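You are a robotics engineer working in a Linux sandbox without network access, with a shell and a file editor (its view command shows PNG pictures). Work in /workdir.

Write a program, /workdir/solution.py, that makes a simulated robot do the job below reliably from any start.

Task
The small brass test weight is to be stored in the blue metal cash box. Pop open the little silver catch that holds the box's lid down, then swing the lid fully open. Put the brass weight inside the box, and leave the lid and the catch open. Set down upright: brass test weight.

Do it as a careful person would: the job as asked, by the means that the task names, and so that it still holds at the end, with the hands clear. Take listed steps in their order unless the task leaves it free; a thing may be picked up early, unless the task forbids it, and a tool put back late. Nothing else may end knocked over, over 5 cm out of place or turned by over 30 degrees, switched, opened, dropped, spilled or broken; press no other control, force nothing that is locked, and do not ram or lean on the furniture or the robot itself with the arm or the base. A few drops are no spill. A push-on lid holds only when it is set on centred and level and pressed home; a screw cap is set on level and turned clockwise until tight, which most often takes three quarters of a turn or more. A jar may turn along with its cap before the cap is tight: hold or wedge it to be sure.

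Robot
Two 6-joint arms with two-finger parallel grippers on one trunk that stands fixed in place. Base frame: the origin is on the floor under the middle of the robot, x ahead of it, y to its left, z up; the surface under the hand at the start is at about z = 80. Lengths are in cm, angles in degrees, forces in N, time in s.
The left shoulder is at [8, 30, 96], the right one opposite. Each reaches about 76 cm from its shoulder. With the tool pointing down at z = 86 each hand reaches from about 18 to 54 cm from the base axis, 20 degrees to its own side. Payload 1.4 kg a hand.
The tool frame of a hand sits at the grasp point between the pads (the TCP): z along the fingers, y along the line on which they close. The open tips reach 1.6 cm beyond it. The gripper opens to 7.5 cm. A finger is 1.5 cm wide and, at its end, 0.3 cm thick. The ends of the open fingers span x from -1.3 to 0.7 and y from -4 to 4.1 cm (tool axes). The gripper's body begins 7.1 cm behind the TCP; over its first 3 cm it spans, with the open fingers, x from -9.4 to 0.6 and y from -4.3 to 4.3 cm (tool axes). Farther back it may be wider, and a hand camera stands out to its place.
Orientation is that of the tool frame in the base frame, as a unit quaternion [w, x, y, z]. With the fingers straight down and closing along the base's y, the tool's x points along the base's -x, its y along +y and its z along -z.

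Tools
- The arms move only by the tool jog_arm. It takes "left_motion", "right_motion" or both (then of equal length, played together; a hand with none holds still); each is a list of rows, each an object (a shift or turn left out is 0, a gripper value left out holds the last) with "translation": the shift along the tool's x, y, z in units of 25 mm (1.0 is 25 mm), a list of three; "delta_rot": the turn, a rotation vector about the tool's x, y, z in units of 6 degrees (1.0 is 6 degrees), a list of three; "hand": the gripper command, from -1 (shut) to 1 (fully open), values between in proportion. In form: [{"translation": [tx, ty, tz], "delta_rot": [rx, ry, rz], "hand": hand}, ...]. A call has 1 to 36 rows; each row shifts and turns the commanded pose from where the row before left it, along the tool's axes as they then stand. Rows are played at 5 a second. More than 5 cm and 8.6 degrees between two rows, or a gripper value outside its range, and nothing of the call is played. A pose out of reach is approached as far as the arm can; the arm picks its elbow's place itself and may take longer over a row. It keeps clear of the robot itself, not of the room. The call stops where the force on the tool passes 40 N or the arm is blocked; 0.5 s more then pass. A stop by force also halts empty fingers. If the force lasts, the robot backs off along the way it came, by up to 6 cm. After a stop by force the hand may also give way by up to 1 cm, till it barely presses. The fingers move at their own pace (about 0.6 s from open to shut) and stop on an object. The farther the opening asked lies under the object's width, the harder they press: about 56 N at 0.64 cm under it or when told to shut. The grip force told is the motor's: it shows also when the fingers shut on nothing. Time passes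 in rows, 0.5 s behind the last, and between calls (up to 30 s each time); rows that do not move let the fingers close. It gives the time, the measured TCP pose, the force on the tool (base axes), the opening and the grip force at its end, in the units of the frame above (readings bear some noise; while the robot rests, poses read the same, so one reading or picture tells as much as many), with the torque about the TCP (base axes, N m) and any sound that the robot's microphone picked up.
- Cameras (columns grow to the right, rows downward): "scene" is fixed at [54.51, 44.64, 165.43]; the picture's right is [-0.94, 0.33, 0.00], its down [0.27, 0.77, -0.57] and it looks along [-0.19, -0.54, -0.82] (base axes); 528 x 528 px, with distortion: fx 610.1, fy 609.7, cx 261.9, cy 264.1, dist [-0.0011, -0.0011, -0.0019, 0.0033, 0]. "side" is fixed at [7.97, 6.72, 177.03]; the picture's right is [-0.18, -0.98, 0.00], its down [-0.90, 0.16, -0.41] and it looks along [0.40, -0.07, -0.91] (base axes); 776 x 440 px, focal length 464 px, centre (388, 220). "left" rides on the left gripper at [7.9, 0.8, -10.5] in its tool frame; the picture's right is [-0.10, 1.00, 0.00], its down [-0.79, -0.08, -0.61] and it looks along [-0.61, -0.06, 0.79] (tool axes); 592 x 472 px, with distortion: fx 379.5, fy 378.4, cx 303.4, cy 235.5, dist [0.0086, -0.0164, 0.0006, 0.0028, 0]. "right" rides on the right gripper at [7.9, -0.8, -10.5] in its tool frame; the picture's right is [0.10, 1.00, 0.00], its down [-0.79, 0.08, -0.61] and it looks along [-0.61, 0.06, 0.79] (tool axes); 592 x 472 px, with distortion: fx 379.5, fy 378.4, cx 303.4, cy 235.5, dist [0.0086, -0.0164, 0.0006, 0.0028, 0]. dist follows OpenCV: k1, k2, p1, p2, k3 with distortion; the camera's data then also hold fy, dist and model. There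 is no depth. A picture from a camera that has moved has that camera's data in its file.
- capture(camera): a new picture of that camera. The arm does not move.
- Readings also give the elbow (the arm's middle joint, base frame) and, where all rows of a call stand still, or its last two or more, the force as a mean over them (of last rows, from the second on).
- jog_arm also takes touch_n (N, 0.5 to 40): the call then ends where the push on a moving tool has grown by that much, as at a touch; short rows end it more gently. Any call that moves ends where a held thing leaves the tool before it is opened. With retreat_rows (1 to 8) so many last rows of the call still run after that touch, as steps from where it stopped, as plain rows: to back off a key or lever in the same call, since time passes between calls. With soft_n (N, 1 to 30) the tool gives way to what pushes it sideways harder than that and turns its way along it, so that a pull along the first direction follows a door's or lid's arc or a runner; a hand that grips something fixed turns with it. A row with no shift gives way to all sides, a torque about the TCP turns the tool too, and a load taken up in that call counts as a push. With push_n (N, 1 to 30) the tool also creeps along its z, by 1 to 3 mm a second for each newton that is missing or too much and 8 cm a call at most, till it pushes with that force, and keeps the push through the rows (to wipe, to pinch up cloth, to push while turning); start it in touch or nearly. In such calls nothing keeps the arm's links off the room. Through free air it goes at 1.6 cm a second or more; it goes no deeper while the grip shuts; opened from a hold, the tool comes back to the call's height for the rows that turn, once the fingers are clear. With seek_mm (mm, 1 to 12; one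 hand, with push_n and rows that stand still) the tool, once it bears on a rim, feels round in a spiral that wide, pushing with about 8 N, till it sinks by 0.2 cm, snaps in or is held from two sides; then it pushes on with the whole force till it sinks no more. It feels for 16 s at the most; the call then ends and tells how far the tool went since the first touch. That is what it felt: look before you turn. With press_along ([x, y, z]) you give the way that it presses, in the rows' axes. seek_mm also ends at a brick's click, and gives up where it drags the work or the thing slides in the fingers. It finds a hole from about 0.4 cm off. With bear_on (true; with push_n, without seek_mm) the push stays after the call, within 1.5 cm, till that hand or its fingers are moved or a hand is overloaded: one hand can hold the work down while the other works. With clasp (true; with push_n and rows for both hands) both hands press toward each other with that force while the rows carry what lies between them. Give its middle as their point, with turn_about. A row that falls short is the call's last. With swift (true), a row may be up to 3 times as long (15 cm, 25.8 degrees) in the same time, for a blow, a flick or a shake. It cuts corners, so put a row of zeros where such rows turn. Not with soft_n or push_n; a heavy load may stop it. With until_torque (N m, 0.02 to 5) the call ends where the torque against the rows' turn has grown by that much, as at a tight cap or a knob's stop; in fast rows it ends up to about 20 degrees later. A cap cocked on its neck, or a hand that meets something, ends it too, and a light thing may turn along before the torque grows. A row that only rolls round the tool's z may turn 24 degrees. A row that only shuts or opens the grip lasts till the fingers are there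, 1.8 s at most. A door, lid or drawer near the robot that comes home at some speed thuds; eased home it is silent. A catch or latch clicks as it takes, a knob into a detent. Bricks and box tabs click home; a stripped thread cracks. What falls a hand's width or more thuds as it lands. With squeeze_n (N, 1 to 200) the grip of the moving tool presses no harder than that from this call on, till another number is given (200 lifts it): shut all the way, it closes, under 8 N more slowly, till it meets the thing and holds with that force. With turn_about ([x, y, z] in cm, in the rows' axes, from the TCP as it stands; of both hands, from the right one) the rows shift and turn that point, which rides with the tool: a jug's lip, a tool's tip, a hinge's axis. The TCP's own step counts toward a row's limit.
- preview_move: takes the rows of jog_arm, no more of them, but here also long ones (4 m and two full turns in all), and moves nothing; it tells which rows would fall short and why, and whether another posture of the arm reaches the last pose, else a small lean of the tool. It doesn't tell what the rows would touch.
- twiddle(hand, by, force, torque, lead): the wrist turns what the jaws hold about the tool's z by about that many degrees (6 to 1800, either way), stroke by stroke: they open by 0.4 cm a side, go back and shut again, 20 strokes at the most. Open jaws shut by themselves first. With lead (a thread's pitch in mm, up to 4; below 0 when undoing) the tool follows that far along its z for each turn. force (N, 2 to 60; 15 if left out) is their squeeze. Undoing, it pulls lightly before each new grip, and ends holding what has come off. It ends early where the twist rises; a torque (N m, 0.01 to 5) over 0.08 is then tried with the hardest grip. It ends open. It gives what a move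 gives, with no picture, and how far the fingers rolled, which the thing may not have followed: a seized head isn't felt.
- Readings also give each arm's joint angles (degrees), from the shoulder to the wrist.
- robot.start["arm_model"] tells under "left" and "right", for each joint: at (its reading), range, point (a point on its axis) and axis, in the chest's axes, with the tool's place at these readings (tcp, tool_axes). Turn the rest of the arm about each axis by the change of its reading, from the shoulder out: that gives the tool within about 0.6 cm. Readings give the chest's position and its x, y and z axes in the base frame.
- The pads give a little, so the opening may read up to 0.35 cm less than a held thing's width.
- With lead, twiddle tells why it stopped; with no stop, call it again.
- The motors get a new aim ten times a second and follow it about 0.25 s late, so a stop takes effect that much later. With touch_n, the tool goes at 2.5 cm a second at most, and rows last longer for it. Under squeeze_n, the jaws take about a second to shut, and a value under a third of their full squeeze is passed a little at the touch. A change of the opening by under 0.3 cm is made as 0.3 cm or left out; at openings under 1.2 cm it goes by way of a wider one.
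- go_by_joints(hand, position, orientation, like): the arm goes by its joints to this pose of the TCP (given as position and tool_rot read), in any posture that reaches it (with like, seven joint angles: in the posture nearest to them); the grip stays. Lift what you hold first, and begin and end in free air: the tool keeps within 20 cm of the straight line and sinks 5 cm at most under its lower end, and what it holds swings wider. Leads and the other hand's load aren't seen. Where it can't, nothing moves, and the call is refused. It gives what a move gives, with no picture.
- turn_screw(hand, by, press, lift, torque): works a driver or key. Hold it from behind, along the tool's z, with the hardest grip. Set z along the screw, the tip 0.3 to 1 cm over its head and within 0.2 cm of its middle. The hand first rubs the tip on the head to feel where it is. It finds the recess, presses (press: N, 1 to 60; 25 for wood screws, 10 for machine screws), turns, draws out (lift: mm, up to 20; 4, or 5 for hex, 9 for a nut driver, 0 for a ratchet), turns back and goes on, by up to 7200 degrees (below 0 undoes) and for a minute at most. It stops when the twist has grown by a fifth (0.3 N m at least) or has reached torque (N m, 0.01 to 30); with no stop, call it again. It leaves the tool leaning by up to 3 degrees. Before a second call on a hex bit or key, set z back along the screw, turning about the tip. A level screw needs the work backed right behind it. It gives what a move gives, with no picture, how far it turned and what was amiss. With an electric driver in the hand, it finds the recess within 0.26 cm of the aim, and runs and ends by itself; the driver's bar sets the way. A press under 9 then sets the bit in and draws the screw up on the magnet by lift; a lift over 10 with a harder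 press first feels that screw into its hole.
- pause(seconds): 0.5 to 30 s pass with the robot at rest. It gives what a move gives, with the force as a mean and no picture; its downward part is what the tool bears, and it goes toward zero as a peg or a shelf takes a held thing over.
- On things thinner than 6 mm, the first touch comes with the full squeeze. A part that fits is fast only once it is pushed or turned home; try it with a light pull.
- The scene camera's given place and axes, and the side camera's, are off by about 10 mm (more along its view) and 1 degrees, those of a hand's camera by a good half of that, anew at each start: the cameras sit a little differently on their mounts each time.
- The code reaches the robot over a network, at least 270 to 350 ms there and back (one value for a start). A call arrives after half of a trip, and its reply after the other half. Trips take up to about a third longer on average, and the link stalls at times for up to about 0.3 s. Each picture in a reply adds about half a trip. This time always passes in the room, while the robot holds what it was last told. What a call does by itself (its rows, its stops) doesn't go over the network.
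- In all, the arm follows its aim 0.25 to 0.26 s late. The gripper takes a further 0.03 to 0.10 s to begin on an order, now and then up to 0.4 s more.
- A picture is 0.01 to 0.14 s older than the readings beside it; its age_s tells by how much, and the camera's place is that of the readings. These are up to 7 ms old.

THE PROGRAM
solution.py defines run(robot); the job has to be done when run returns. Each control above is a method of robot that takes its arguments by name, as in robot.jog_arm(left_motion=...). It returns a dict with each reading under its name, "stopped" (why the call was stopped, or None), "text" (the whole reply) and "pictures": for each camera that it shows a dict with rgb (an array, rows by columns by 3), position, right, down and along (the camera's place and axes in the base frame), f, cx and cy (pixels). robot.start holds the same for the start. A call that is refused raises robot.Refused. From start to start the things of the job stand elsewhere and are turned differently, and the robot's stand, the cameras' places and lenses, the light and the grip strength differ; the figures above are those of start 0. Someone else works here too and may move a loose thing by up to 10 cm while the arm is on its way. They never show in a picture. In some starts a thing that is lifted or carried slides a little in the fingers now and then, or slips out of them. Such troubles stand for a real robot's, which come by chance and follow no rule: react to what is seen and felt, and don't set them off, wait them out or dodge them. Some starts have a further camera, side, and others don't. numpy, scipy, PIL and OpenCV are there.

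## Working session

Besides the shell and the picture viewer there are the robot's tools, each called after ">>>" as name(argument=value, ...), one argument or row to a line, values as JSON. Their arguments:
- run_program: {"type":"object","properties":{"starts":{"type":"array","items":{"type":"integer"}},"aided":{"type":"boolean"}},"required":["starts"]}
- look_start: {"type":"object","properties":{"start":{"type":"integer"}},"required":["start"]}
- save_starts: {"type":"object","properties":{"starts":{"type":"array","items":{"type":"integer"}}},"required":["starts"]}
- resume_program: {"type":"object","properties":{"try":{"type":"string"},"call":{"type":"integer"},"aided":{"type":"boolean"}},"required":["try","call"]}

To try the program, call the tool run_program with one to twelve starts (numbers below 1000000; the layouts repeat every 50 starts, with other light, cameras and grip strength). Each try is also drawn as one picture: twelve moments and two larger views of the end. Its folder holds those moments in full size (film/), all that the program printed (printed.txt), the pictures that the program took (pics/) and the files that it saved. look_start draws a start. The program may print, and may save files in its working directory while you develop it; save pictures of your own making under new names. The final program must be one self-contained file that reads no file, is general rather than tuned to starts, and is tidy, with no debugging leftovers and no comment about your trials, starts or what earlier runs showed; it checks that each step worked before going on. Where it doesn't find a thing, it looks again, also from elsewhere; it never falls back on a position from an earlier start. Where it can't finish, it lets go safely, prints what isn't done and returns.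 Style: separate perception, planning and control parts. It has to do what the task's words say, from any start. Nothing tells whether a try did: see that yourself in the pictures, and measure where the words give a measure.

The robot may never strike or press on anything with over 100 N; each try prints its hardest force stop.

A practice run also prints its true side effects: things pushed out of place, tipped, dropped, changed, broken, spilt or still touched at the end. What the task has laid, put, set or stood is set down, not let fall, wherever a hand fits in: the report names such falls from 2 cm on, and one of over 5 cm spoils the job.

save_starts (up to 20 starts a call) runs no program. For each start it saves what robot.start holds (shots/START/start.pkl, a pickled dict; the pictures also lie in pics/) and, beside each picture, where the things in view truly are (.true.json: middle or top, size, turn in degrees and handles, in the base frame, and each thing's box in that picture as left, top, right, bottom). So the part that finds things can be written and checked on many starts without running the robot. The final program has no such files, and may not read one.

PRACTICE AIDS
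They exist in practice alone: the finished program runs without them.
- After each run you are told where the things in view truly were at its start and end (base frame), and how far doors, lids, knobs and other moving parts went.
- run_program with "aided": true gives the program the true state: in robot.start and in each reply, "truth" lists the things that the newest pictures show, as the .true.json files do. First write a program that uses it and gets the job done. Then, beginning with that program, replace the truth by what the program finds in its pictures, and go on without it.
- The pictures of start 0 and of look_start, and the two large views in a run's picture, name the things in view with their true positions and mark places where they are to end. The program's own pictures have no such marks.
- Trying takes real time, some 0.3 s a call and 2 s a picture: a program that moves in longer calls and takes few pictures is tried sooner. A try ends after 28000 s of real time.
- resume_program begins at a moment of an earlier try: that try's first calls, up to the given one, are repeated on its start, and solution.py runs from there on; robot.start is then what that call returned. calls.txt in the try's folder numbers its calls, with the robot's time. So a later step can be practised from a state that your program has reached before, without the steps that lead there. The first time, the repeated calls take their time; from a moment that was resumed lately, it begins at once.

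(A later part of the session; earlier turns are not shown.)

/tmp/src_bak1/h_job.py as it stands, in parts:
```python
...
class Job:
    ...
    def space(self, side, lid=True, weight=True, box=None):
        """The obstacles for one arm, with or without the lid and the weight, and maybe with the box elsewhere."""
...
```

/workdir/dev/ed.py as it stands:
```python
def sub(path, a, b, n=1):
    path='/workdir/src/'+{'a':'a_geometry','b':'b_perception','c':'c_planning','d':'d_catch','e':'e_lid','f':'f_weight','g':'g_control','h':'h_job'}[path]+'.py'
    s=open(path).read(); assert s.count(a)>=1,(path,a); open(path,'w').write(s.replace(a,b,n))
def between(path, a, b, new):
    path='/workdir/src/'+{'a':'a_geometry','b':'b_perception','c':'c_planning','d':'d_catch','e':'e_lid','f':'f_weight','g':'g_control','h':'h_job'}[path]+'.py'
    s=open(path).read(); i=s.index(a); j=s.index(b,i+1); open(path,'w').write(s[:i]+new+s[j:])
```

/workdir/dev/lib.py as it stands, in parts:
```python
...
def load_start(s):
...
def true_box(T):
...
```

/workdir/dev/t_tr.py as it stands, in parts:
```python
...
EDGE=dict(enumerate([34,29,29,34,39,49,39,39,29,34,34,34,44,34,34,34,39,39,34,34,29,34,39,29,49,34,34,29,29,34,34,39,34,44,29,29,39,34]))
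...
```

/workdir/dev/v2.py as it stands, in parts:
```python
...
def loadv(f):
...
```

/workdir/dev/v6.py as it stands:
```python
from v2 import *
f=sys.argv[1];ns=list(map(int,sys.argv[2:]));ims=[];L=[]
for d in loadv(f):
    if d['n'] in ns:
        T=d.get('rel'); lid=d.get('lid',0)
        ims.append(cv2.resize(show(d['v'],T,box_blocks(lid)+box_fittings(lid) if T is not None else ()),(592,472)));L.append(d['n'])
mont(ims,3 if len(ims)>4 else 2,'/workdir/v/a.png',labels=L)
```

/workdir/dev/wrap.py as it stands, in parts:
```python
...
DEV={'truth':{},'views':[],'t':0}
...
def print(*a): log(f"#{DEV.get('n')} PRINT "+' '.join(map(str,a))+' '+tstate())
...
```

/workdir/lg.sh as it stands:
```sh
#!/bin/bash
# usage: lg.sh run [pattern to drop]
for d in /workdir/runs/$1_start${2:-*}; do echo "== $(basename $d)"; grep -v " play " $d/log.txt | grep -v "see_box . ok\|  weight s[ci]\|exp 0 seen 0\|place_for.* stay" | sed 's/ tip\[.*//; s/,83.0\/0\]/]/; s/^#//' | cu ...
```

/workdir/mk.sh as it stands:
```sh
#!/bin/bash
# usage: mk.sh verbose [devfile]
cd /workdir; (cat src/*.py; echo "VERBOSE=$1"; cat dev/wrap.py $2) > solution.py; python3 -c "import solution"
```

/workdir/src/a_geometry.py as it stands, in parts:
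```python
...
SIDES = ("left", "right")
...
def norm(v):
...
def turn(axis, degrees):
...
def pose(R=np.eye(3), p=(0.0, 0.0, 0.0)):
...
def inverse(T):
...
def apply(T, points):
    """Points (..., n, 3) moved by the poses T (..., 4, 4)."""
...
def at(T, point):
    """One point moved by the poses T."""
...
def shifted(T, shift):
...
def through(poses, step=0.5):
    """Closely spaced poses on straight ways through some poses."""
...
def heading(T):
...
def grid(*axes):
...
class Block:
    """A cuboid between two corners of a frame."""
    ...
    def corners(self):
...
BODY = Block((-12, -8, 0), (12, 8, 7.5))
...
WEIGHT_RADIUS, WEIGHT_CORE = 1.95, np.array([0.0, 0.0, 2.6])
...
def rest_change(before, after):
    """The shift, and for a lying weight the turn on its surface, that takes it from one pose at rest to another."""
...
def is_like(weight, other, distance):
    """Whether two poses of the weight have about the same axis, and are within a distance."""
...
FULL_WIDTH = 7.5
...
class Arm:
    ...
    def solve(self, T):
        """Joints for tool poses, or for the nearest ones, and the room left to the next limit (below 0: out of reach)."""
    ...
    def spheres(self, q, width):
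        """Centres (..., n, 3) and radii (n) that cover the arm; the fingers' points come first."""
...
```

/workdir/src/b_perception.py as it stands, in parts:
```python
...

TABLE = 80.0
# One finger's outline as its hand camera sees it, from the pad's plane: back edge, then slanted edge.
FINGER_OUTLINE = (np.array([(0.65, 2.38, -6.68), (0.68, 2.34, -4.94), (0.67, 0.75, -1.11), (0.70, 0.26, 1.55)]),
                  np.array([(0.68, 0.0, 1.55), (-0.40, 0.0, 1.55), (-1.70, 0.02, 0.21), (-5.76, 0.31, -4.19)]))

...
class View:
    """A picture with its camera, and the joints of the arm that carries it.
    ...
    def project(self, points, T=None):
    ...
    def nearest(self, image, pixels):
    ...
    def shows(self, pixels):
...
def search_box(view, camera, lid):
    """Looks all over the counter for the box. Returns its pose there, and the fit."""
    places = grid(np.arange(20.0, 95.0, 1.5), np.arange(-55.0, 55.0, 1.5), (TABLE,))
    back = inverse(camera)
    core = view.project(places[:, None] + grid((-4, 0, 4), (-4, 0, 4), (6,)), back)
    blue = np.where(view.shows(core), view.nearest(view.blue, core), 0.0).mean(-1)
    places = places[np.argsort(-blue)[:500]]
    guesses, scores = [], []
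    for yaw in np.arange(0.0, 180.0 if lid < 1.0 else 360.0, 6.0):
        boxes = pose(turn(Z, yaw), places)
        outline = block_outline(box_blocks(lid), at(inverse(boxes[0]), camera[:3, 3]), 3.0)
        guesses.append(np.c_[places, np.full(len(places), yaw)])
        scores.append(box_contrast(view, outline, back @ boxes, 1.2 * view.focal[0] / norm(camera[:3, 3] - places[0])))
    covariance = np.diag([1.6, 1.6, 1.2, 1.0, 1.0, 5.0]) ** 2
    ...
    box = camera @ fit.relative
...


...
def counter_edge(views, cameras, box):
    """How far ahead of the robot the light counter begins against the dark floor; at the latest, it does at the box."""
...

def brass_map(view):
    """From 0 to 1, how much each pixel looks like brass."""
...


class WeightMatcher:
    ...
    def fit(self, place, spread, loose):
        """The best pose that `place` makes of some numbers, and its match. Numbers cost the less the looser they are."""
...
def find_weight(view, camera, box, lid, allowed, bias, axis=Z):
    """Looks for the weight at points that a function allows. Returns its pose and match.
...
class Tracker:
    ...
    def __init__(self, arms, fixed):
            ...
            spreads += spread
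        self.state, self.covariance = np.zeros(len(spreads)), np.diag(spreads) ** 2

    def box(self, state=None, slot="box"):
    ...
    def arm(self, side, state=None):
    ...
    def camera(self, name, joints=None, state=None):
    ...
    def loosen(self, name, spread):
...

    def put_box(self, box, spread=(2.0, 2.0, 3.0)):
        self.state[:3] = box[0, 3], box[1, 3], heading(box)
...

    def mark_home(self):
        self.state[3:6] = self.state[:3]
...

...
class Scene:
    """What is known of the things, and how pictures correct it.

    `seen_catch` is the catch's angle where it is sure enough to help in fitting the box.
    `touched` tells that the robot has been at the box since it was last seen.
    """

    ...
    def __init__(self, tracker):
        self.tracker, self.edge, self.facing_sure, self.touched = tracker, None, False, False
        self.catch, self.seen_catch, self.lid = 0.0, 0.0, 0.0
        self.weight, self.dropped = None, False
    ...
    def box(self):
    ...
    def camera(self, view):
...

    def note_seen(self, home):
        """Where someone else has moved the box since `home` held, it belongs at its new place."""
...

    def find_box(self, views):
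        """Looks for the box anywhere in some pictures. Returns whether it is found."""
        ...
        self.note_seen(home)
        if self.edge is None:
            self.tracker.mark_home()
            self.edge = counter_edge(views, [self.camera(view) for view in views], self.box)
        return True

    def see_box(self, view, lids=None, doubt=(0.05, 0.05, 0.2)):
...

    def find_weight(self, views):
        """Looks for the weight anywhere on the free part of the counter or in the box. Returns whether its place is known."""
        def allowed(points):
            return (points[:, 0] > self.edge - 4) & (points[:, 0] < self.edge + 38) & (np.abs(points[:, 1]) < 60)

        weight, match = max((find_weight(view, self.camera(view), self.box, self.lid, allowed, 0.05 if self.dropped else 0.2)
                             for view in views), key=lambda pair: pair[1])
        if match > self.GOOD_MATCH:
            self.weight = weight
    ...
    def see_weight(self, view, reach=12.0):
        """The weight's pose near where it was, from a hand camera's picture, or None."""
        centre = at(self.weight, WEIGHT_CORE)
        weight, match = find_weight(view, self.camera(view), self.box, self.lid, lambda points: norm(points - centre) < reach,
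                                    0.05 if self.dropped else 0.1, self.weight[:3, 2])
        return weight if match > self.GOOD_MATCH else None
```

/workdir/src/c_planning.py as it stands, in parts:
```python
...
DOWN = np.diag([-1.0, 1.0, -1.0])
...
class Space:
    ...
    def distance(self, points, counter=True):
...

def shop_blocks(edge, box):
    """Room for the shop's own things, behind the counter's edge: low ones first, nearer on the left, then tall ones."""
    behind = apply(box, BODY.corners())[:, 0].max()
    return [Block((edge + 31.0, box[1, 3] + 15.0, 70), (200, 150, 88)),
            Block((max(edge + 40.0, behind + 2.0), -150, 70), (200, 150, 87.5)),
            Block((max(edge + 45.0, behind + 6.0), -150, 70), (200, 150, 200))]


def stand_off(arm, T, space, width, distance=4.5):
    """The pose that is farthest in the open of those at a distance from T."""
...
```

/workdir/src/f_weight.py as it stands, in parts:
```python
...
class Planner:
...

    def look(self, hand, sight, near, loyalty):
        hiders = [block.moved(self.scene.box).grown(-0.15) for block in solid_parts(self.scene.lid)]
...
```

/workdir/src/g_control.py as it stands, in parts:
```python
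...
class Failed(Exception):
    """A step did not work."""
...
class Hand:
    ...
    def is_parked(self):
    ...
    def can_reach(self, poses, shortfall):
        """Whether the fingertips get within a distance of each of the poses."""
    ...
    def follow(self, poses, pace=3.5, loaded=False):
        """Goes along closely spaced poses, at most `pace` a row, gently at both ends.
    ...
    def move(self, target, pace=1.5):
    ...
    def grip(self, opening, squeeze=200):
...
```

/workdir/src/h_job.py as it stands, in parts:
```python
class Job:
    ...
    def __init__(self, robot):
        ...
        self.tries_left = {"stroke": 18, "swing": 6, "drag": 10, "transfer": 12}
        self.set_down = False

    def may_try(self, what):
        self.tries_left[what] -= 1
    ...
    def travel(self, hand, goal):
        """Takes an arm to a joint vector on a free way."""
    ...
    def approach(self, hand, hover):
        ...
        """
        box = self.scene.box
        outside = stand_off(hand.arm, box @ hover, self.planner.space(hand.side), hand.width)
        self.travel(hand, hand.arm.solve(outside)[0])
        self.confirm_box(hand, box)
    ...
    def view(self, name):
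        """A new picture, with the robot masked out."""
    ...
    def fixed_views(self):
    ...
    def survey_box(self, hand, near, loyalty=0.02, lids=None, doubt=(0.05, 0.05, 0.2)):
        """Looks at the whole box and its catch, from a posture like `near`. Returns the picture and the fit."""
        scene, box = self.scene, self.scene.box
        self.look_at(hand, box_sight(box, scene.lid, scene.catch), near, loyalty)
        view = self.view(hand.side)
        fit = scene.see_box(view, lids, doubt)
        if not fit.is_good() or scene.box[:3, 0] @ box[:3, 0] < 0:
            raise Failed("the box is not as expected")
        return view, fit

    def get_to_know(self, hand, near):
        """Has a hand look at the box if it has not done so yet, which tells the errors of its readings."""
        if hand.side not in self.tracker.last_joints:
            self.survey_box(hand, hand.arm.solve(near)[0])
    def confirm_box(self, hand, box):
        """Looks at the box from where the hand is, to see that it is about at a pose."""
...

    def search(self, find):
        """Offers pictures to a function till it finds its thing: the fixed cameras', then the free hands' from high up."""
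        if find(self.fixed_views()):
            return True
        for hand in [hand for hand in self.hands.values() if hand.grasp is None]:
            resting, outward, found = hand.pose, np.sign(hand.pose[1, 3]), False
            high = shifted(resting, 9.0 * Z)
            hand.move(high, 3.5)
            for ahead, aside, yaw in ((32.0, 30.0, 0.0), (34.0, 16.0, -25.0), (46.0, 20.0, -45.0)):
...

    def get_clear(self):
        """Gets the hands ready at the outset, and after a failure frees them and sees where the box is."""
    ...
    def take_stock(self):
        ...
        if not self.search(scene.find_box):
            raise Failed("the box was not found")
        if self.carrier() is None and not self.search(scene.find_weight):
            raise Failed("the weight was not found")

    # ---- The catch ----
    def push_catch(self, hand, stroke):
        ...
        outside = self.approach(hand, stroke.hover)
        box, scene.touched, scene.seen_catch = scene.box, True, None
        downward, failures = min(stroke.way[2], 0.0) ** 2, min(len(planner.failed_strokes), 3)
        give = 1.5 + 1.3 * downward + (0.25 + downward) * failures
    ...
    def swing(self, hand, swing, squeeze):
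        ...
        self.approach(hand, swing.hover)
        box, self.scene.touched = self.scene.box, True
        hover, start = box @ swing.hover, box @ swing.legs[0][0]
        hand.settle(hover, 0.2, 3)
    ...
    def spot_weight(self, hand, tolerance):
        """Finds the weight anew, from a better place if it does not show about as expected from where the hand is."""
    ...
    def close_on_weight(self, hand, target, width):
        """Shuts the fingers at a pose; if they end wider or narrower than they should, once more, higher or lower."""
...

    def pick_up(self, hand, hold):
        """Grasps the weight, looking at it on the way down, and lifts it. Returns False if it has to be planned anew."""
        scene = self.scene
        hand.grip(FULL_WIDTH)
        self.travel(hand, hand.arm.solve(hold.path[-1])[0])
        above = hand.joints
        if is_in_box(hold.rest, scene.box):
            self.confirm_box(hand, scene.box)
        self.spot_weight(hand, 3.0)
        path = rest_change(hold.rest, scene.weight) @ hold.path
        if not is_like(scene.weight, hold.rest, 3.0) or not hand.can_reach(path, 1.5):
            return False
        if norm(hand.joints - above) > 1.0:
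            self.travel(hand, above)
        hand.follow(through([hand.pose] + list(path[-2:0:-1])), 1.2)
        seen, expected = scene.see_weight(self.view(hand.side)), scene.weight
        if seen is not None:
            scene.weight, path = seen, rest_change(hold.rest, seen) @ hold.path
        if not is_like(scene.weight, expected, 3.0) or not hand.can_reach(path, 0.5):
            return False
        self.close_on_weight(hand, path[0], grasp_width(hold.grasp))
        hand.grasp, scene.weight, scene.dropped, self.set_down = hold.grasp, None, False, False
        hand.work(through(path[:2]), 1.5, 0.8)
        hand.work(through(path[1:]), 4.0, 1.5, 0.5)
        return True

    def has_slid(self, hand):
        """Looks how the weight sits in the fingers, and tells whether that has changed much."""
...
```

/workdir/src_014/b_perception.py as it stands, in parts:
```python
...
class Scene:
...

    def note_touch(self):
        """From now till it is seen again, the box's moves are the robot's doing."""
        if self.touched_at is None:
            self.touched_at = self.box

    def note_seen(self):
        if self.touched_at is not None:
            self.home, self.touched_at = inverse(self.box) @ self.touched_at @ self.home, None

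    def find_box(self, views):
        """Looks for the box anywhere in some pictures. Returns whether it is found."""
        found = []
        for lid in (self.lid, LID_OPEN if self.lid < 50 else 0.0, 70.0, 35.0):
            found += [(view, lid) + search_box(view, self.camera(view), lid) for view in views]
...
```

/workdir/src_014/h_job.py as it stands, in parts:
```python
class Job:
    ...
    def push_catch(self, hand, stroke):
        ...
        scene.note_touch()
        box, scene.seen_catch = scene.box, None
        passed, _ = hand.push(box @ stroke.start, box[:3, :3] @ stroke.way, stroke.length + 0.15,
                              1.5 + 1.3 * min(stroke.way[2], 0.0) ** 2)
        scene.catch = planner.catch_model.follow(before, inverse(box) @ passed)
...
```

```bash
cd /workdir/dev; python3 v6.py 026_start69 19 55 77 89 101 161; ls ../runs/026_start69/pics | head -30; ./../lg.sh 026 69 | tail -32 | grep -v "find_box\|open_lid" | cut -c1-200
```

```text
000_left.json
000_left.png
000_right.json
000_right.png
000_scene.json
000_scene.png
000_side.json
000_side.png
002_left.json
002_left.png
005_left.json
005_left.png
007_right.json
007_right.png
010_right.json
010_right.png
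011_scene.json
011_scene.png
012_side.json
012_side.png
015_left.json
015_left.png
018_scene.json
018_scene.png
019_side.json
019_side.png
024_left.json
024_left.png
026_left.json
026_left.png
445  weight left 0.65 [88.02 45.67 82.31] up0
447  weight left 0.92 [78.65 42.86 81.88] up0
447 pick_up l p-63K -4.8 [78.1  45.73] w7.5 strain[0. 0. 0. 0. 0. 0.] T[c80.0 l105.0 b63.9,-11.8,159.0 w44.0,22.3]
447 PRINT A step failed: there is no way to move the weight. T[c80.0 l105.0 b63.9,-11.8,159.0 w44.0,22.3]
463  weight left 0.57 [81.9  44.22 83.34] up1
465  weight left 0.81 [77.69 43.92 83.11] up1
468  weight left 0.00 None
    heard: click
482 PRINT A step failed: the weight was missed. T[c80.0 l105.0 b63.9,-11.8,159.0 w44.0,22.3]
498  weight left 0.66 [87.6  45.61 82.03] up0
500  weight left 0.82 [78.28 43.8  83.09] up1
503  weight left 0.00 None
    heard: click
517 PRINT A step failed: the weight was missed. T[c80.0 l105.0 b63.9,-11.8,159.0 w44.0,22.3]
533  weight left 0.65 [86.53 45.14 81.86] up0
535  weight left 0.91 [79.01 42.96 81.42] up0
535 pick_up l p-63K -4.4 [78.09 45.72] w7.47 strain[0. 0. 0. 0. 0. 0.] T[c80.0 l105.0 b63.9,-11.8,159.0 w44.0,22.3]
535 PRINT A step failed: there is no way to move the weight. T[c80.0 l105.0 b63.9,-11.8,159.0 w44.0,22.3]
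538 PRINT the weight is not set down in the box T[c80.0 l105.0 b63.9,-11.8,159.0 w44.0,22.3]
END calls 538 t1414.6 cpu681 real2125 T[c80.0 l105.0 b63.9,-11.8,159.0 w44.0,22.3]
```

View /workdir/v/a.png

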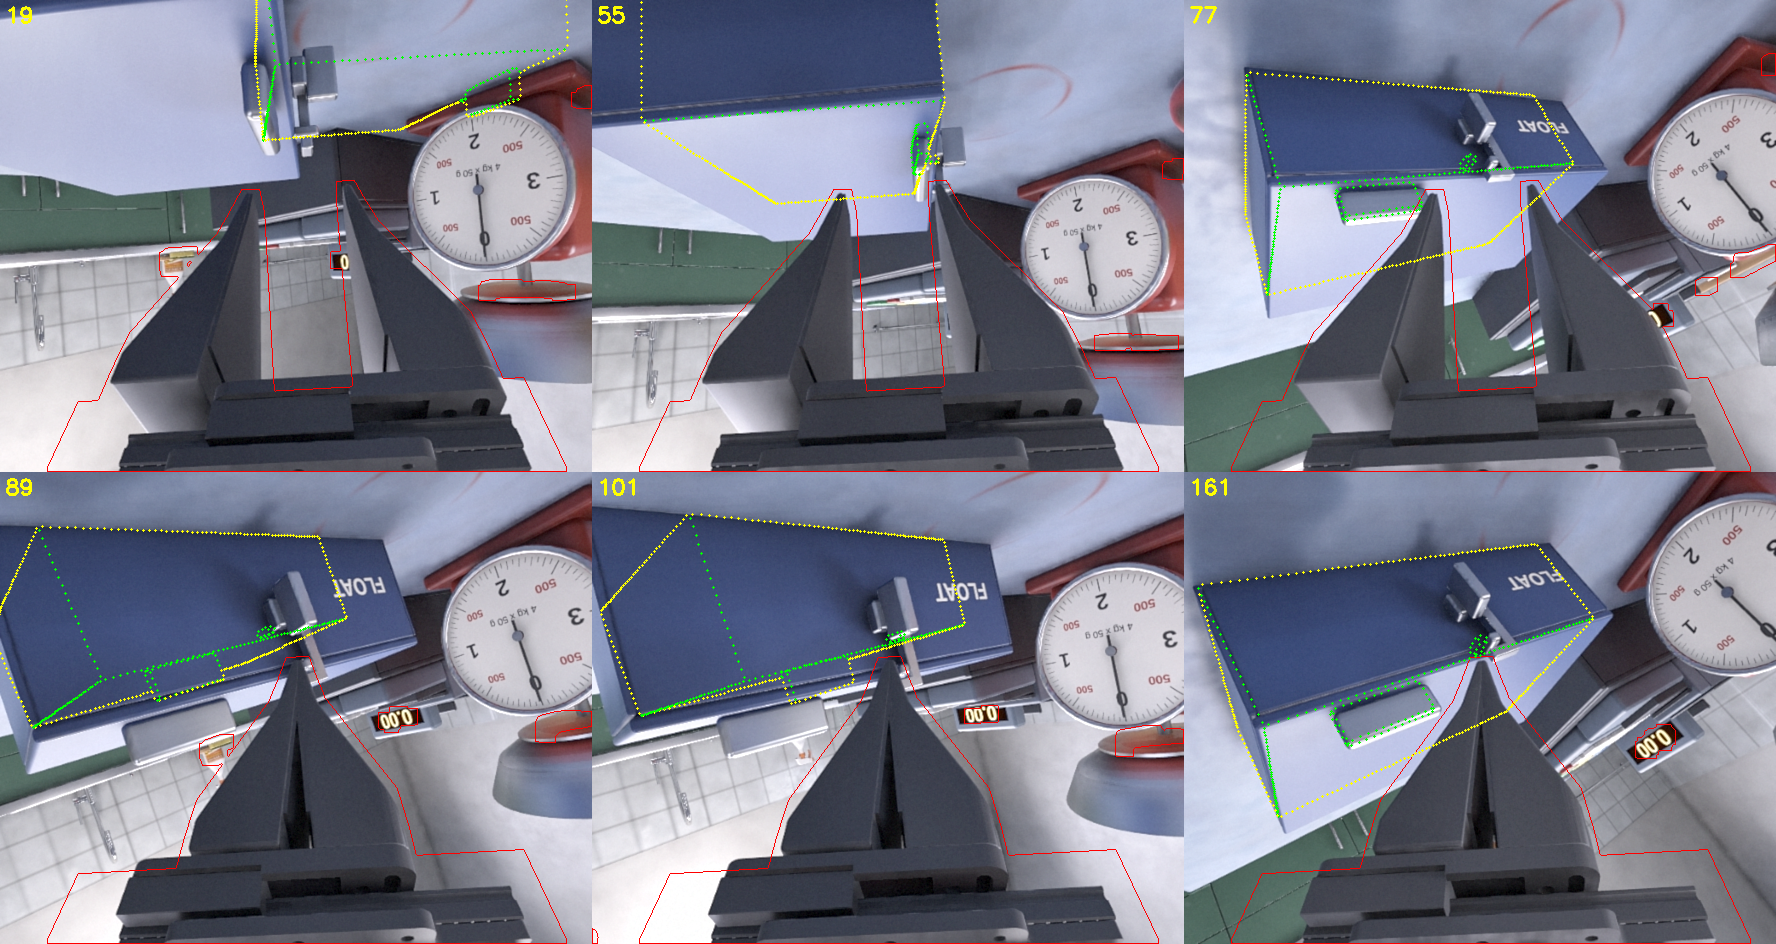

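```bash
cd /workdir/dev; grep "weight s[ci]" ../runs/026_start69/log.txt | tail -6; cat > e6.py <<'EOF'
from lib import *
from t_tr import EDGE
for s in range(38):
    st,T=load_start(s);box=true_box(T);out=f'{s} edge {EDGE[s]:.1f}'
    w=np.array(T['brass test weight']['centre'])
    for n in ('scene','side'):
        if n not in st['pictures']: continue
        v=View(st['pictures'][n],n);cam=v.frame
        ahead, across = box[0, 3] + np.arange(-32.0, -3.0, 0.5), np.arange(-35.0, 45.0)
        points=grid(ahead, across, (TABLE,)).reshape(len(ahead), -1, 3)
        near, far = (v.project(points + shift * X, inverse(cam)) for shift in (-1.5, 1.5))
        step = v.nearest(v.colour[..., 2], far) - v.nearest(v.colour[..., 2], near)
        steps=np.convolve((np.clip(step, -0.8, 0.8) * v.shows(near) * v.shows(far)).sum(-1), np.ones(5) / 5, "same")
        a=find_weight(v,cam,box,0,lambda p:norm(p-w)<5,0.2)
        b=find_weight(v,cam,box,0,lambda p:(norm(p-w)>5)&(p[:,0]>EDGE[s]-4)&(p[:,0]<EDGE[s]+38)&(np.abs(p[:,1])<60),0.2)
        out+=f' | {n} {ahead[steps.argmax()]:.1f} ({steps.max():.0f}) true {a[1]:.2f} false {b[1]:.2f}'+(f' at {b[0][0,3]-EDGE[s]:.0f},{b[0][1,3]-box[1,3]:.0f}' if b[0] is not None else '')
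    print(out,f'| w {w[0]-EDGE[s]:.0f},{w[1]-box[1,3]:.0f}',flush=True)
EOF
python3 e6.py
```

```text
#495  weight scene 0.52 [80.01  9.81 82.94] up1
#495  weight side 0.71 [78.24 45.76 82.87] up1
#526  weight scene 0.52 [79.99  9.83 82.95] up1
#526  weight side 0.71 [78.3  45.86 82.82] up1
#530  weight scene 0.52 [80.06  9.85 82.76] up1
#530  weight side 0.71 [78.09 45.72 83.09] up1
0 edge 34.0 | scene 33.1 (27) true 0.86 false 0.00 | side 34.1 (55) true 0.87 false 0.00 | w 25,21
1 edge 29.0 | scene 32.6 (47) true 0.89 false 0.00 | side 30.1 (40) true 0.80 false 0.00 | w 20,30
2 edge 29.0 | scene 28.1 (32) true 0.74 false 0.00 | side 27.6 (52) true 0.92 false 0.00 | w 25,22
3 edge 34.0 | scene 18.5 (28) true 0.89 false 0.00 | side 35.5 (51) true 0.91 false 0.00 | w 21,35
4 edge 39.0 | scene 40.4 (43) true 0.79 false 0.00 | side 41.4 (38) true 0.86 false 0.00 | w 16,31
5 edge 49.0 | scene 51.2 (29) true 0.86 false 0.00 | side 48.2 (33) true 0.87 false 0.55 at 36,61 | w 17,15
6 edge 39.0 | scene 41.5 (37) true 0.91 false 0.00 | side 40.0 (39) true 0.89 false 0.00 | w 17,22
7 edge 39.0 | scene 37.6 (42) true 0.93 false 0.00 | side 38.6 (37) true 0.87 false 0.00 | w 4,35
8 edge 29.0 | scene 30.8 (37) true 0.88 false 0.00 | side 30.3 (45) true 0.88 false 0.00 | w 9,26
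9 edge 34.0 | scene 35.0 (36) true 0.96 false 0.00 | side 35.0 (54) true 0.85 false 0.00 | w 5,37
10 edge 34.0 | scene 34.6 (57) true 0.89 false 0.00 | side 34.6 (57) true 0.63 false 0.00 | w 10,46
11 edge 34.0 | scene 33.7 (46) true 0.87 false 0.00 | side 34.2 (37) true 0.92 false 0.00 | w 26,17
12 edge 44.0 | scene 46.1 (27) true 0.95 false 0.00 | side 45.1 (39) true 0.90 false 0.00 | w 3,25
13 edge 34.0 | scene 37.4 (34) true 0.90 false 0.00 | side 33.9 (44) true 0.41 false 0.00 | w 16,34
14 edge 34.0 | scene 35.7 (38) true 0.89 false 0.00 | side 35.2 (56) true 0.87 false 0.00 | w 8,26
15 edge 34.0 | scene 34.8 (39) true 0.93 false 0.00 | side 33.8 (55) true 0.38 false 0.00 | w 19,39
16 edge 39.0 | scene 43.5 (57) true 0.87 false 0.00 | side 41.5 (44) true 0.84 false 0.00 | w 7,30
17 edge 39.0 | scene 41.0 (41) true 0.92 false 0.00 | side 39.0 (57) true 0.87 false 0.00 | w 13,25
18 edge 34.0 | scene 34.8 (43) true 0.91 false 0.00 | side 16.8 (38) true 0.43 false 0.00 | w 12,19
19 edge 34.0 | scene 34.5 (56) true 0.87 false 0.15 at 36,47 | side 33.5 (48) true 0.70 false 0.00 | w 10,32
20 edge 29.0 | scene 29.4 (49) true 0.87 false 0.00 | side 30.4 (55) true 0.85 false 0.00 | w 18,23
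21 edge 34.0 | scene 35.2 (48) true 0.93 false 0.00 | side 34.2 (62) true 0.91 false 0.00 | w 17,26
22 edge 39.0 | scene 40.3 (43) true 0.91 false 0.00 | side 39.3 (45) true 0.92 false 0.00 | w 10,27
23 edge 29.0 | scene 31.7 (44) true 0.89 false 0.00 | side 30.7 (62) true 0.91 false 0.00 | w 18,28
24 edge 49.0 | scene 48.6 (43) true 0.82 false 0.00 | side 49.1 (53) true 0.87 false 0.00 | w 24,16
25 edge 34.0 | scene 34.5 (46) true 0.89 false 0.00 | side 34.5 (49) true 0.95 false 0.00 | w 10,38
26 edge 34.0 | scene 37.7 (37) true 0.90 false 0.00 | side 35.2 (63) true 0.90 false 0.00 | w 9,32
27 edge 29.0 | scene 27.3 (41) true 0.91 false 0.00 | side 30.3 (58) true 0.82 false 0.00 | w 8,40
28 edge 29.0 | scene 29.5 (36) true 0.93 false 0.00 | side 31.0 (61) true 0.92 false 0.00 | w 11,21
29 edge 34.0 | scene 35.3 (51) true 0.89 false 0.00 | side 34.8 (62) true 0.81 false 0.00 | w 17,23
30 edge 34.0 | scene 36.0 (49) true 0.85 false 0.00 | side 34.5 (54) true 0.87 false 0.00 | w 20,35
31 edge 39.0 | scene 40.4 (50) true 0.89 false 0.00 | side 38.4 (34) true 0.79 false 0.00 | w 10,38
32 edge 34.0 | scene 34.4 (55) true 0.90 false 0.00 | side 35.4 (60) true 0.85 false 0.00 | w 24,29
33 edge 44.0 | scene 46.3 (41) true 0.94 false 0.00 | side 44.8 (48) true 0.83 false 0.00 | w 20,33
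34 edge 29.0 | scene 31.1 (40) true 0.90 false 0.00 | side 29.6 (51) true 0.90 false 0.00 | w 20,22
35 edge 29.0 | scene 29.9 (38) true 0.93 false 0.00 | side 30.4 (59) true 0.90 false 0.00 | w 22,26
36 edge 39.0 | scene 39.4 (54) true 0.84 false 0.00 | side 40.4 (40) true 0.93 false 0.00 | w 15,35
37 edge 34.0 | scene 33.4 (52) true 0.80 false 0.00 | side 34.9 (63) true 0.87 false 0.00 | w 22,18
```

```bash
cd /workdir/dev; for d in ../runs/0*; do [ -d $d/pics ] && { ls $d/pics | grep -q side || echo "no side: $d"; }; done; cat > e7.py <<'EOF'
from v2 import *
from t_tr import EDGE
for f in sorted(glob.glob('/workdir/runs/01[456]_start*')+glob.glob('/workdir/runs/02[45]_start*')):
    f=os.path.basename(f)
    if not os.path.exists(f'/workdir/runs/{f}/views.pkl'): continue
    s=int(f.split('start')[1])%50;out=f'{f} {EDGE[s]:.0f}'
    for d in loadv(f)[:2]:
        if d['kind']!='weight' or d['name'] in SIDES: continue
        v,cam,box=d['v'],d['camera'],d['box']
        ahead, across = box[0, 3] + np.arange(-32.0, -3.0, 0.5), np.arange(-35.0, 45.0)
        points=grid(ahead, across, (TABLE,)).reshape(len(ahead), -1, 3)
        near, far = (v.project(points + shift * X, inverse(cam)) for shift in (-1.5, 1.5))
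        step = v.nearest(v.colour[..., 2], far) - v.nearest(v.colour[..., 2], near)
        steps=np.convolve((np.clip(step, -0.8, 0.8) * v.shows(near) * v.shows(far)).sum(-1), np.ones(5) / 5, "same")
        e=ahead[steps.argmax()];o=steps[np.abs(ahead-EDGE[s])>6].max()
        out+=f" | {d['name']} {e-EDGE[s]:+.1f} ({steps.max():.0f}/{o:.0f}) m{d['match']:.2f}"
    print(out,f'box-edge {box[0,3]-EDGE[s]:.0f}')
EOF
python3 e7.py
```

```text
no side: ../runs/009_start3
014_start2 29 | scene -0.5 (31/7) m0.89 | side +0.0 (57/3) m0.92 box-edge 12
014_start26 34 | scene +1.5 (52/3) m0.91 | side +1.0 (64/7) m0.91 box-edge 25
014_start4 39 | scene +2.3 (46/10) m0.81 | side +2.8 (62/4) m0.87 box-edge 26
014_start7 39 | scene -0.4 (42/6) m0.93 | side -0.4 (50/3) m0.88 box-edge 12
015_start1 29 | scene +1.5 (60/6) m0.91 | side +2.0 (57/2) m0.81 box-edge 25
015_start10 34 | scene -0.1 (59/1) m0.89 | side -0.6 (63/3) m0.83 box-edge 23
015_start11 34 | scene +0.6 (47/1) m0.90 | side +0.6 (56/1) m0.92 box-edge 24
015_start12 44 | scene +1.3 (45/7) m0.94 | side +1.8 (49/7) m0.90 box-edge 11
015_start13 34 | scene -17.8 (45/45) m0.92 | side +0.2 (52/30) m0.80 box-edge 10
015_start15 34 | scene +1.5 (60/1) m0.93 | side +1.0 (63/-0) m0.87 box-edge 18
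015_start17 39 | scene +1.1 (44/4) m0.92 | side +0.6 (63/3) m0.88 box-edge 20
015_start19 34 | scene +0.2 (63/3) m0.88 | side +0.2 (48/0) m0.86 box-edge 23
015_start3 34 | scene +1.9 (42/36) m0.90 | side +1.4 (52/14) m0.91 box-edge 12
015_start5 49 | scene +1.1 (28/9) m0.86 | side +0.6 (57/-0) m0.89 box-edge 12
015_start6 39 | scene +1.7 (55/6) m0.93 | side +1.7 (43/3) m0.89 box-edge 23
015_start8 29 | scene +1.2 (57/3) m0.90 | side +1.2 (48/2) m0.87 box-edge 26
016_start10 34 | scene -0.2 (60/1) m0.89 | side -0.7 (63/3) m0.83 box-edge 23
016_start22 39 | scene +0.8 (48/3) m0.90 | side +0.8 (47/1) m0.92 box-edge 25
016_start24 49 | scene -0.5 (54/3) m0.82 | side +0.5 (52/8) m0.87 box-edge 11
016_start25 34 | scene +0.3 (62/3) m0.89 | side +0.3 (54/3) m0.94 box-edge 23
016_start29 34 | scene +1.8 (64/4) m0.89 | side +1.3 (64/3) m0.79 box-edge 25
016_start31 39 | scene +0.6 (56/2) m0.90 | side +0.6 (57/6) m0.88 box-edge 14
016_start33 44 | scene +2.7 (41/2) m0.93 | side +2.2 (59/5) m0.83 box-edge 14
016_start36 39 | scene +0.8 (44/5) m0.91 | side +1.3 (62/5) m0.93 box-edge 24
024_start20 29 | scene +0.4 (57/21) m0.88 | side +0.4 (61/10) m0.86 box-edge 17
024_start21 34 | scene +1.2 (56/2) m0.93 | side +0.7 (64/2) m0.91 box-edge 22
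024_start23 29 | scene +1.8 (48/0) m0.90 | side +1.3 (64/3) m0.91 box-edge 19
024_start24 49 | scene -0.5 (54/3) m0.83 | side +0.5 (52/8) m0.87 box-edge 11
024_start27 29 | scene +0.6 (58/7) m0.90 | side +0.1 (64/1) m0.84 box-edge 21
024_start28 29 | scene +1.0 (38/24) m0.93 | side +0.5 (61/2) m0.92 box-edge 14
024_start32 34 | scene +1.6 (63/1) m0.90 | side +1.1 (62/4) m0.85 box-edge 21
024_start34 29 | scene +1.5 (60/28) m0.90 | side +1.5 (51/1) m0.90 box-edge 20
024_start35 29 | scene +1.2 (41/-0) m0.93 | side +0.7 (64/-1) m0.89 box-edge 24
024_start37 34 | scene +0.4 (48/0) m0.88 | side +0.4 (64/2) m0.87 box-edge 15
024_start86 39 | scene +0.3 (54/7) m0.89 | side +0.8 (58/3) m0.88 box-edge 23
025_start30 34 | scene +1.5 (58/16) m0.87 | side +0.5 (63/1) m0.87 box-edge 15
025_start52 29 | scene +1.2 (46/30) m0.80 | side +0.7 (61/4) m0.91 box-edge 13
025_start57 39 | scene +1.8 (42/4) m0.94 | side +1.3 (59/4) m0.86 box-edge 14
025_start70 29 | scene +2.0 (61/37) m0.94 | side +1.5 (62/6) m0.89 box-edge 18
025_start71 34 | scene +1.2 (39/5) m0.91 | side +1.7 (63/3) m0.88 box-edge 23
025_start73 29 | scene +1.6 (43/28) m0.91 | side +1.6 (50/4) m0.89 box-edge 19
025_start78 29 | scene +1.4 (42/21) m0.92 | side +1.4 (62/3) m0.87 box-edge 14
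025_start85 29 | scene +1.7 (44/0) m0.93 | side +0.7 (62/-1) m0.90 box-edge 25
```

```bash
cd /workdir/dev; cat > p3.py <<'EOF'
from ed import *
sub('b','''    ahead, across = box[0, 3] + np.arange(-32.0, -3.0, 0.5), np.arange(-35.0, 45.0)
''','''    ahead, across = np.arange(max(NEAREST_EDGE, box[0, 3] - 32.0), box[0, 3] - 3.0, 0.5), np.arange(-35.0, 45.0)
''')
sub('b','''TABLE = 80.0
''','''TABLE = 80.0
# Nearer than this to the robot's axis there is only the robot itself.
NEAREST_EDGE = 22.0
''')
sub('b','''np.arange(20.0, 95.0, 1.5)''','''np.arange(NEAREST_EDGE + 10.0, 85.0, 1.5)''')
between('c','def shop_blocks(','def stand_off(','')
sub('b','''def brass_map(view):''','''def shop_blocks(edge, box):
    """Room for the shop's own things, behind the counter's edge: low ones first, nearer on the left, then tall ones."""
    behind = apply(box, BODY.corners())[:, 0].max()
    return [Block((edge + 31.0, box[1, 3] + 15.0, 70), (200, 150, 88)),
            Block((max(edge + 40.0, behind + 2.0), -150, 70), (200, 150, 87.5)),
            Block((max(edge + 45.0, behind + 6.0), -150, 70), (200, 150, 200))]


def brass_map(view):''')
sub('b','''        self.state, self.covariance = np.zeros(len(spreads)), np.diag(spreads) ** 2
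''','''        self.state, self.covariance = np.zeros(len(spreads)), np.diag(spreads) ** 2
''')
between('b','    def put_box(self','    def mark_home','''    def reset(self, name, values, spread):
        slot = self.slots[name]
        self.state[slot] = values
        self.covariance[slot, :] = self.covariance[:, slot] = 0.0
        self.loosen(name, spread)

    def put_box(self, box):
        self.reset("box", (box[0, 3], box[1, 3], heading(box)), (2.0, 2.0, 3.0))

    def forget_arm(self, side):
        self.reset(side, 0.0, self.ARM_SPREAD)

''')
sub('b','''    `touched` tells that the robot has been at the box since it was last seen.
''','''    `touched` tells that the robot has been at the box since it was last seen, `handled` that it ever has.
''')
sub('b','''        self.tracker, self.edge, self.facing_sure, self.touched = tracker, None, False, False
''','''        self.tracker, self.edge = tracker, None
        self.facing_sure = self.touched = self.handled = False
''')
between('b','    def note_seen(','    def find_box(','''    def note_touch(self):
        self.touched = self.handled = True

    def note_seen(self, home):
        """The box belongs where it is before the robot handles it, or where someone else has moved it since `home` held."""
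        if not self.handled:
            self.tracker.mark_home()
        elif not self.touched and norm((self.home - home)[:3, 3]) > 3.5:
            moved = self.box @ home
            self.tracker.state[3:6] = moved[0, 3], moved[1, 3], heading(moved)
        self.touched = False

''')
sub('b','''        if self.edge is None:
            self.tracker.mark_home()
            self.edge = counter_edge(views, [self.camera(view) for view in views], self.box)
        return True
''','''        return True

    def find_edge(self, views):
        self.edge = counter_edge(views, [self.camera(view) for view in views], self.box)
''')
between('b','''    def find_weight(self, views):''','''        if match > self.GOOD_MATCH:''','''    def is_free_counter(self, points):
        """Whether points are over the counter, and not among the shop's own things."""
        among = np.min([block.distance(points) for block in shop_blocks(self.edge, self.box)], 0) < -2.0
        return (points[:, 0] > self.edge - 4) & (np.abs(points[:, 1]) < 60) & ~among

    def find_weight(self, views):
        """Looks for the weight anywhere on the free counter or in the box. Returns whether its place is known."""
        weight, match = max((find_weight(view, self.camera(view), self.box, self.lid, self.is_free_counter,
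                                         0.05 if self.dropped else 0.2) for view in views), key=lambda pair: pair[1])
''')
sub('b','''        centre = at(self.weight, WEIGHT_CORE)
        weight, match = find_weight(view, self.camera(view), self.box, self.lid, lambda points: norm(points - centre) < reach,
                                    0.05 if self.dropped else 0.1, self.weight[:3, 2])
''','''        def allowed(points):
            return (norm(points - at(self.weight, WEIGHT_CORE)) < reach) & self.is_free_counter(points)

        weight, match = find_weight(view, self.camera(view), self.box, self.lid, allowed, 0.05 if self.dropped else 0.1,
                                    self.weight[:3, 2])
''')
sub('h','''        self.set_down = False

    def may_try''','''        self.acquainted, self.set_down = set(), False

    def may_try''')
sub('h','''        """Looks at the whole box and its catch, from a posture like `near`. Returns the picture and the fit."""''',
'''        """Looks at the whole box and its catch, from a posture like `near`. Returns the picture and the fit.

        If the box does not show as expected, what was learnt of this arm's errors is no longer trusted.
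        """''')
sub('h','''            raise Failed("the box is not as expected")
        return view, fit
''','''            self.tracker.forget_arm(hand.side)
            self.acquainted.discard(hand.side)
            raise Failed("the box is not as expected")
        self.acquainted.add(hand.side)
        return view, fit
''')
sub('h','''        if hand.side not in self.tracker.last_joints:''','''        if hand.side not in self.acquainted:''')
between('h','    def search(self, find):','    def get_clear(','''    def high_views(self):
        """Pictures of the counter that the parked hands take from high up."""
        views = []
        for hand in [hand for hand in self.hands.values() if hand.is_parked()]:
            resting, outward = hand.pose, np.sign(hand.pose[1, 3])
            high = shifted(resting, 9.0 * Z)
            hand.move(high, 3.5)
            for ahead, aside, yaw in ((32.0, 30.0, 0.0), (34.0, 16.0, -25.0), (46.0, 20.0, -45.0)):
                hand.move(pose(turn(Z, yaw * outward) @ turn(Y, -15.0) @ DOWN, (ahead, aside * outward, 113.0)), 3.5)
                views.append(self.view(hand.side))
            hand.follow(through([hand.pose, high, resting]))
        return views

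    def search(self, find):
        """Offers pictures to a function that tells if it finds its thing: the fixed cameras', then also the hands'."""
        return find(self.fixed_views()) or find(self.high_views() + self.fixed_views())

''')
sub('h','''            raise Failed("the box was not found")
''','''            raise Failed("the box was not found")
        if not scene.handled:
            scene.find_edge(self.fixed_views())
''')
sub('h','''        box, scene.touched, scene.seen_catch = scene.box, True, None
''','''        box, scene.seen_catch = scene.box, None
        scene.note_touch()
''')
sub('h','''        box, self.scene.touched = self.scene.box, True
''','''        box = self.scene.box
        self.scene.note_touch()
''')
EOF
python3 p3.py; cd ..; grep -n "put_box" -r src dev/*.py | cut -c1-140; ./lg.sh 026 55 | sed -n '/^131/,/^199/p'; grep "^#1[34][0-9] play" runs/026_start55/log.txt | cut -c1-150
```

```text
src/b_perception.py:551:    def put_box(self, box):
src/b_perception.py:651:        self.tracker.put_box(box)
dev/fake.py:7:    j.tracker.put_box(true_box(T));j.tracker.mark_home();sc.edge=EDGE[s];w=T['brass test weight']['centre'];sc.weight=standing
dev/p3.py:24:between('b','    def put_box(self','    def mark_home','''    def reset(self, name, values, spread):
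dev/p3.py:30:    def put_box(self, box):
dev/t_trk.py:14:    k.put_box(b)
131 drag_box home[3.2,3] T[c79.6 l105.0 b61.0,-1.8,169.0 w65.7,11.3]
134  weight left 0.79 [65.17  9.94 82.83] up1
136  weight left 0.90 [65.19  9.78 82.86] up1
145 PRINT A step failed: the left arm was stopped: stopped in row 1 (left hand): the held thing left the tool; the commanded pose is now the measured 
149 find_box True [ 60.45  -1.6  168.65] lid105.0 edge50.0 home[3.2,3] T[c80.0 l105.0 b61.0,-1.8,169.0 w63.7,11.9]
152 find_box True [ 60.47  -1.6  168.61] lid105.0 edge50.0 home[3.2,3] T[c80.0 l105.0 b61.0,-1.8,169.0 w63.7,11.9]
154 open_lid 105.0 home[3.2,3] T[c80.0 l105.0 b61.0,-1.8,169.0 w63.7,11.9]
156 find_box True [ 60.49  -1.59 168.6 ] lid105.0 edge50.0 home[3.2,3] T[c80.0 l105.0 b61.0,-1.8,169.0 w63.7,11.9]
161  weight left 0.91 [63.17 10.69 82.8 ] up1
163  weight left 0.94 [63.19 10.91 82.94] up1
174 pick_up l p-42 -1.1 [63.49 11.98] w3.8 strain[ 0.03 -1.99 -1.43 -1.84 -1.77  0.01] T[c80.0 l105.0 b61.0,-1.8,169.0 w61.7,16.1,89.5/0]
175  load 0.94 shift[ 0.36 -0.01 -0.36] turn[-0.    1.06  0.  ] T[c80.0 l105.0 b61.0,-1.8,169.0 w61.7,16.1,89.5/0]
180  load 0.86 shift[ 0.57 -0.04 -0.14] turn[-0.   -1.19  0.  ] T[c80.0 l105.0 b61.0,-1.8,169.0 w53.6,-0.4,93.4/2]
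196  weight left 0.88 [57.55 -2.29 82.62] up1
196 put_down l p-42 -1.8 [56.96 -1.39] T[c80.0 l105.0 b61.0,-1.8,169.0 w57.2,-2.1,83.3/0]
199 find_box True [ 60.46  -1.74 168.64] lid105.0 edge50.0 home[3.6,3] T[c80.0 l105.0 b61.0,-1.8,169.0 w57.2,-2.1,83.3/0]
#132 play l tip[ 39.59 -36.03  21.61] lag[-0.08 -0.14 -0.34] w7.52 T[c79.6 l105.0 b61.0,-1.8,169.0 w65.7,11.3,83.0/0]
#133 play l tip[  0.21 -17.62  12.43] lag[-0.08 -0.21  0.54] w7.52 T[c79.6 l105.0 b61.0,-1.8,169.0 w65.7,11.3,83.0/0]
#135 play l tip[ -2.71 -11.52   7.45] lag[ 0.2  -0.1   0.39] w7.52 T[c79.6 l105.0 b61.0,-1.8,169.0 w65.7,11.3,83.0/0]
#137 play l tip[ -3.16 -11.04   5.95] lag[-0.43  0.19  1.48] w7.52 T[c77.3 l105.0 b61.0,-1.8,169.0 w65.7,11.3,83.0/0]
#138 play l tip[ -2.93 -11.01   5.79] lag[-0.47  0.55  1.88] w7.52 T[c77.3 l105.0 b61.0,-1.8,169.0 w65.7,11.3,83.0/0]
#139 play l tip[ -2.81 -11.08   5.74] lag[-0.49  0.81  2.34] w7.52 T[c76.3 l105.0 b61.0,-1.8,169.0 w65.7,11.3,83.0/0]
#140 play l tip[ -2.7  -11.19   5.68] lag[-0.17  0.76  2.13] w7.52 T[c76.2 l105.0 b61.0,-1.8,169.0 w65.7,11.3,83.0/0]
#141 play l tip[ -3.26 -11.31   5.9 ] lag[-0.31  0.66  2.47] w7.52 T[c76.2 l105.0 b61.0,-1.8,169.0 w65.7,11.3,83.0/0]
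#142 play l tip[ -3.42 -11.48   5.6 ] lag[-0.45  0.5   2.17] w2.12 T[c80.0 l105.0 b61.0,-1.8,169.0 w65.8,11.3,83.1/0]
#143 play l tip[ -2.99 -11.58   5.85] lag[ 0.01  0.04 -1.09] w2.12 T[c80.0 l105.0 b61.0,-1.8,169.0 w65.4,11.5,83.1/1]
#144 play l tip[ -1.85 -11.56   6.16] lag[ 1.08 -0.12 -2.48] w2.16 T[c80.0 l105.0 b61.0,-1.8,169.0 w63.8,11.9,83.0/0]
#146 play l tip[ -2.06 -11.56   6.08] lag[-0.12  0.06 -0.09] w0.0 T[c80.0 l105.0 b61.0,-1.8,169.0 w63.8,11.9,83.0/0]
#147 play l tip[  1.68 -13.67   7.09] lag[ 0.09  0.22 -0.99] w0.0 T[c80.0 l105.0 b61.0,-1.8,169.0 w63.7,11.9,83.0/0]
```

```bash
cd /workdir/dev; grep -c "def high_views\|def forget_arm\|def is_free_counter" ../src/h_job.py ../src/b_perception.py; cat > p4.py <<'EOF'
from ed import *
sub('f','''    def look(self, hand, sight''','''    def clearance(self, hand, path):
        """How near the open hand gets to anything but the counter and the weight on a path, up to 1 cm."""
        centres, radii = hand.arm.spheres(hand.arm.solve(path)[0], FULL_WIDTH)
        return min((self.space(hand.side, weight=False).distance(centres, False) - radii).min(), 1.0)

    def look(self, hand, sight''')
between('h','    def pick_up(','        self.close_on_weight(','''    def pick_up(self, hand, hold):
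        """Grasps the weight, looking at it on the way down, and lifts it. Returns False if it has to be planned anew."""
        scene, clearance = self.scene, self.planner.clearance(hand, hold.path)

        def fitted_path(expected, shortfall):
            path = rest_change(hold.rest, scene.weight) @ hold.path
            fits = is_like(scene.weight, expected, 3.0) and hand.can_reach(path, shortfall)
            return path if fits and self.planner.clearance(hand, path) > min(clearance, 0.8) - 0.5 else None

        hand.grip(FULL_WIDTH)
        self.travel(hand, hand.arm.solve(hold.path[-1])[0])
        above = hand.joints
        if BODY.moved(scene.box).distance(at(hold.rest, WEIGHT_CORE)) < 9.0:
            self.confirm_box(hand, scene.box)
        self.spot_weight(hand, 3.0)
        path = fitted_path(hold.rest, 1.5)
        if path is None:
            return False
        if norm(hand.joints - above) > 1.0:
            self.travel(hand, above)
        hand.follow(through([hand.pose] + list(path[-2:0:-1])), 1.2)
        seen, expected = scene.see_weight(self.view(hand.side)), scene.weight
        scene.weight = expected if seen is None else seen
        path = fitted_path(expected, 0.5)
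        if path is None:
            return False
''')
EOF
python3 p4.py; cat > noside.py <<'EOF'
# dev only: hides the side camera; on some starts the fixed camera also misses the box at first
_run2=run
def run(robot):
    robot.start['pictures'].pop('side',None)
    _run2(robot)
_fb=Scene.find_box
def _fb2(self,views):
    p=DEV['truth']['float box']['centre']
    if self.edge is None and len(views)==1 and any(norm(np.array(p[:2])-q)<0.3 for q in ((58.0,-9.3),(57.5,-16.1),(58.5,-12.7),(58.7,-8.1))): return False
    return _fb(self,views[:-1] if len(views)>2 and self.edge is None else views)
Scene.find_box=_fb2
EOF
cd ..; ./mk.sh 2 dev/noside.py; sed -n '/def pick_up/,/def has_slid/p' src/h_job.py
```

```text
../src/h_job.py:1
../src/b_perception.py:2
    def pick_up(self, hand, hold):
        """Grasps the weight, looking at it on the way down, and lifts it. Returns False if it has to be planned anew."""
        scene, clearance = self.scene, self.planner.clearance(hand, hold.path)

        def fitted_path(expected, shortfall):
            path = rest_change(hold.rest, scene.weight) @ hold.path
            fits = is_like(scene.weight, expected, 3.0) and hand.can_reach(path, shortfall)
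            return path if fits and self.planner.clearance(hand, path) > min(clearance, 0.8) - 0.5 else None

        hand.grip(FULL_WIDTH)
        self.travel(hand, hand.arm.solve(hold.path[-1])[0])
        above = hand.joints
        if BODY.moved(scene.box).distance(at(hold.rest, WEIGHT_CORE)) < 9.0:
            self.confirm_box(hand, scene.box)
        self.spot_weight(hand, 3.0)
        path = fitted_path(hold.rest, 1.5)
        if path is None:
            return False
        if norm(hand.joints - above) > 1.0:
            self.travel(hand, above)
        hand.follow(through([hand.pose] + list(path[-2:0:-1])), 1.2)
        seen, expected = scene.see_weight(self.view(hand.side)), scene.weight
        scene.weight = expected if seen is None else seen
        path = fitted_path(expected, 0.5)
        if path is None:
            return False
        self.close_on_weight(hand, path[0], grasp_width(hold.grasp))
        hand.grasp, scene.weight, scene.dropped, self.set_down = hold.grasp, None, False, False
        hand.work(through(path[:2]), 1.5, 0.8)
        hand.work(through(path[1:]), 4.0, 1.5, 0.5)
        return True

    def has_slid(self, hand):
```

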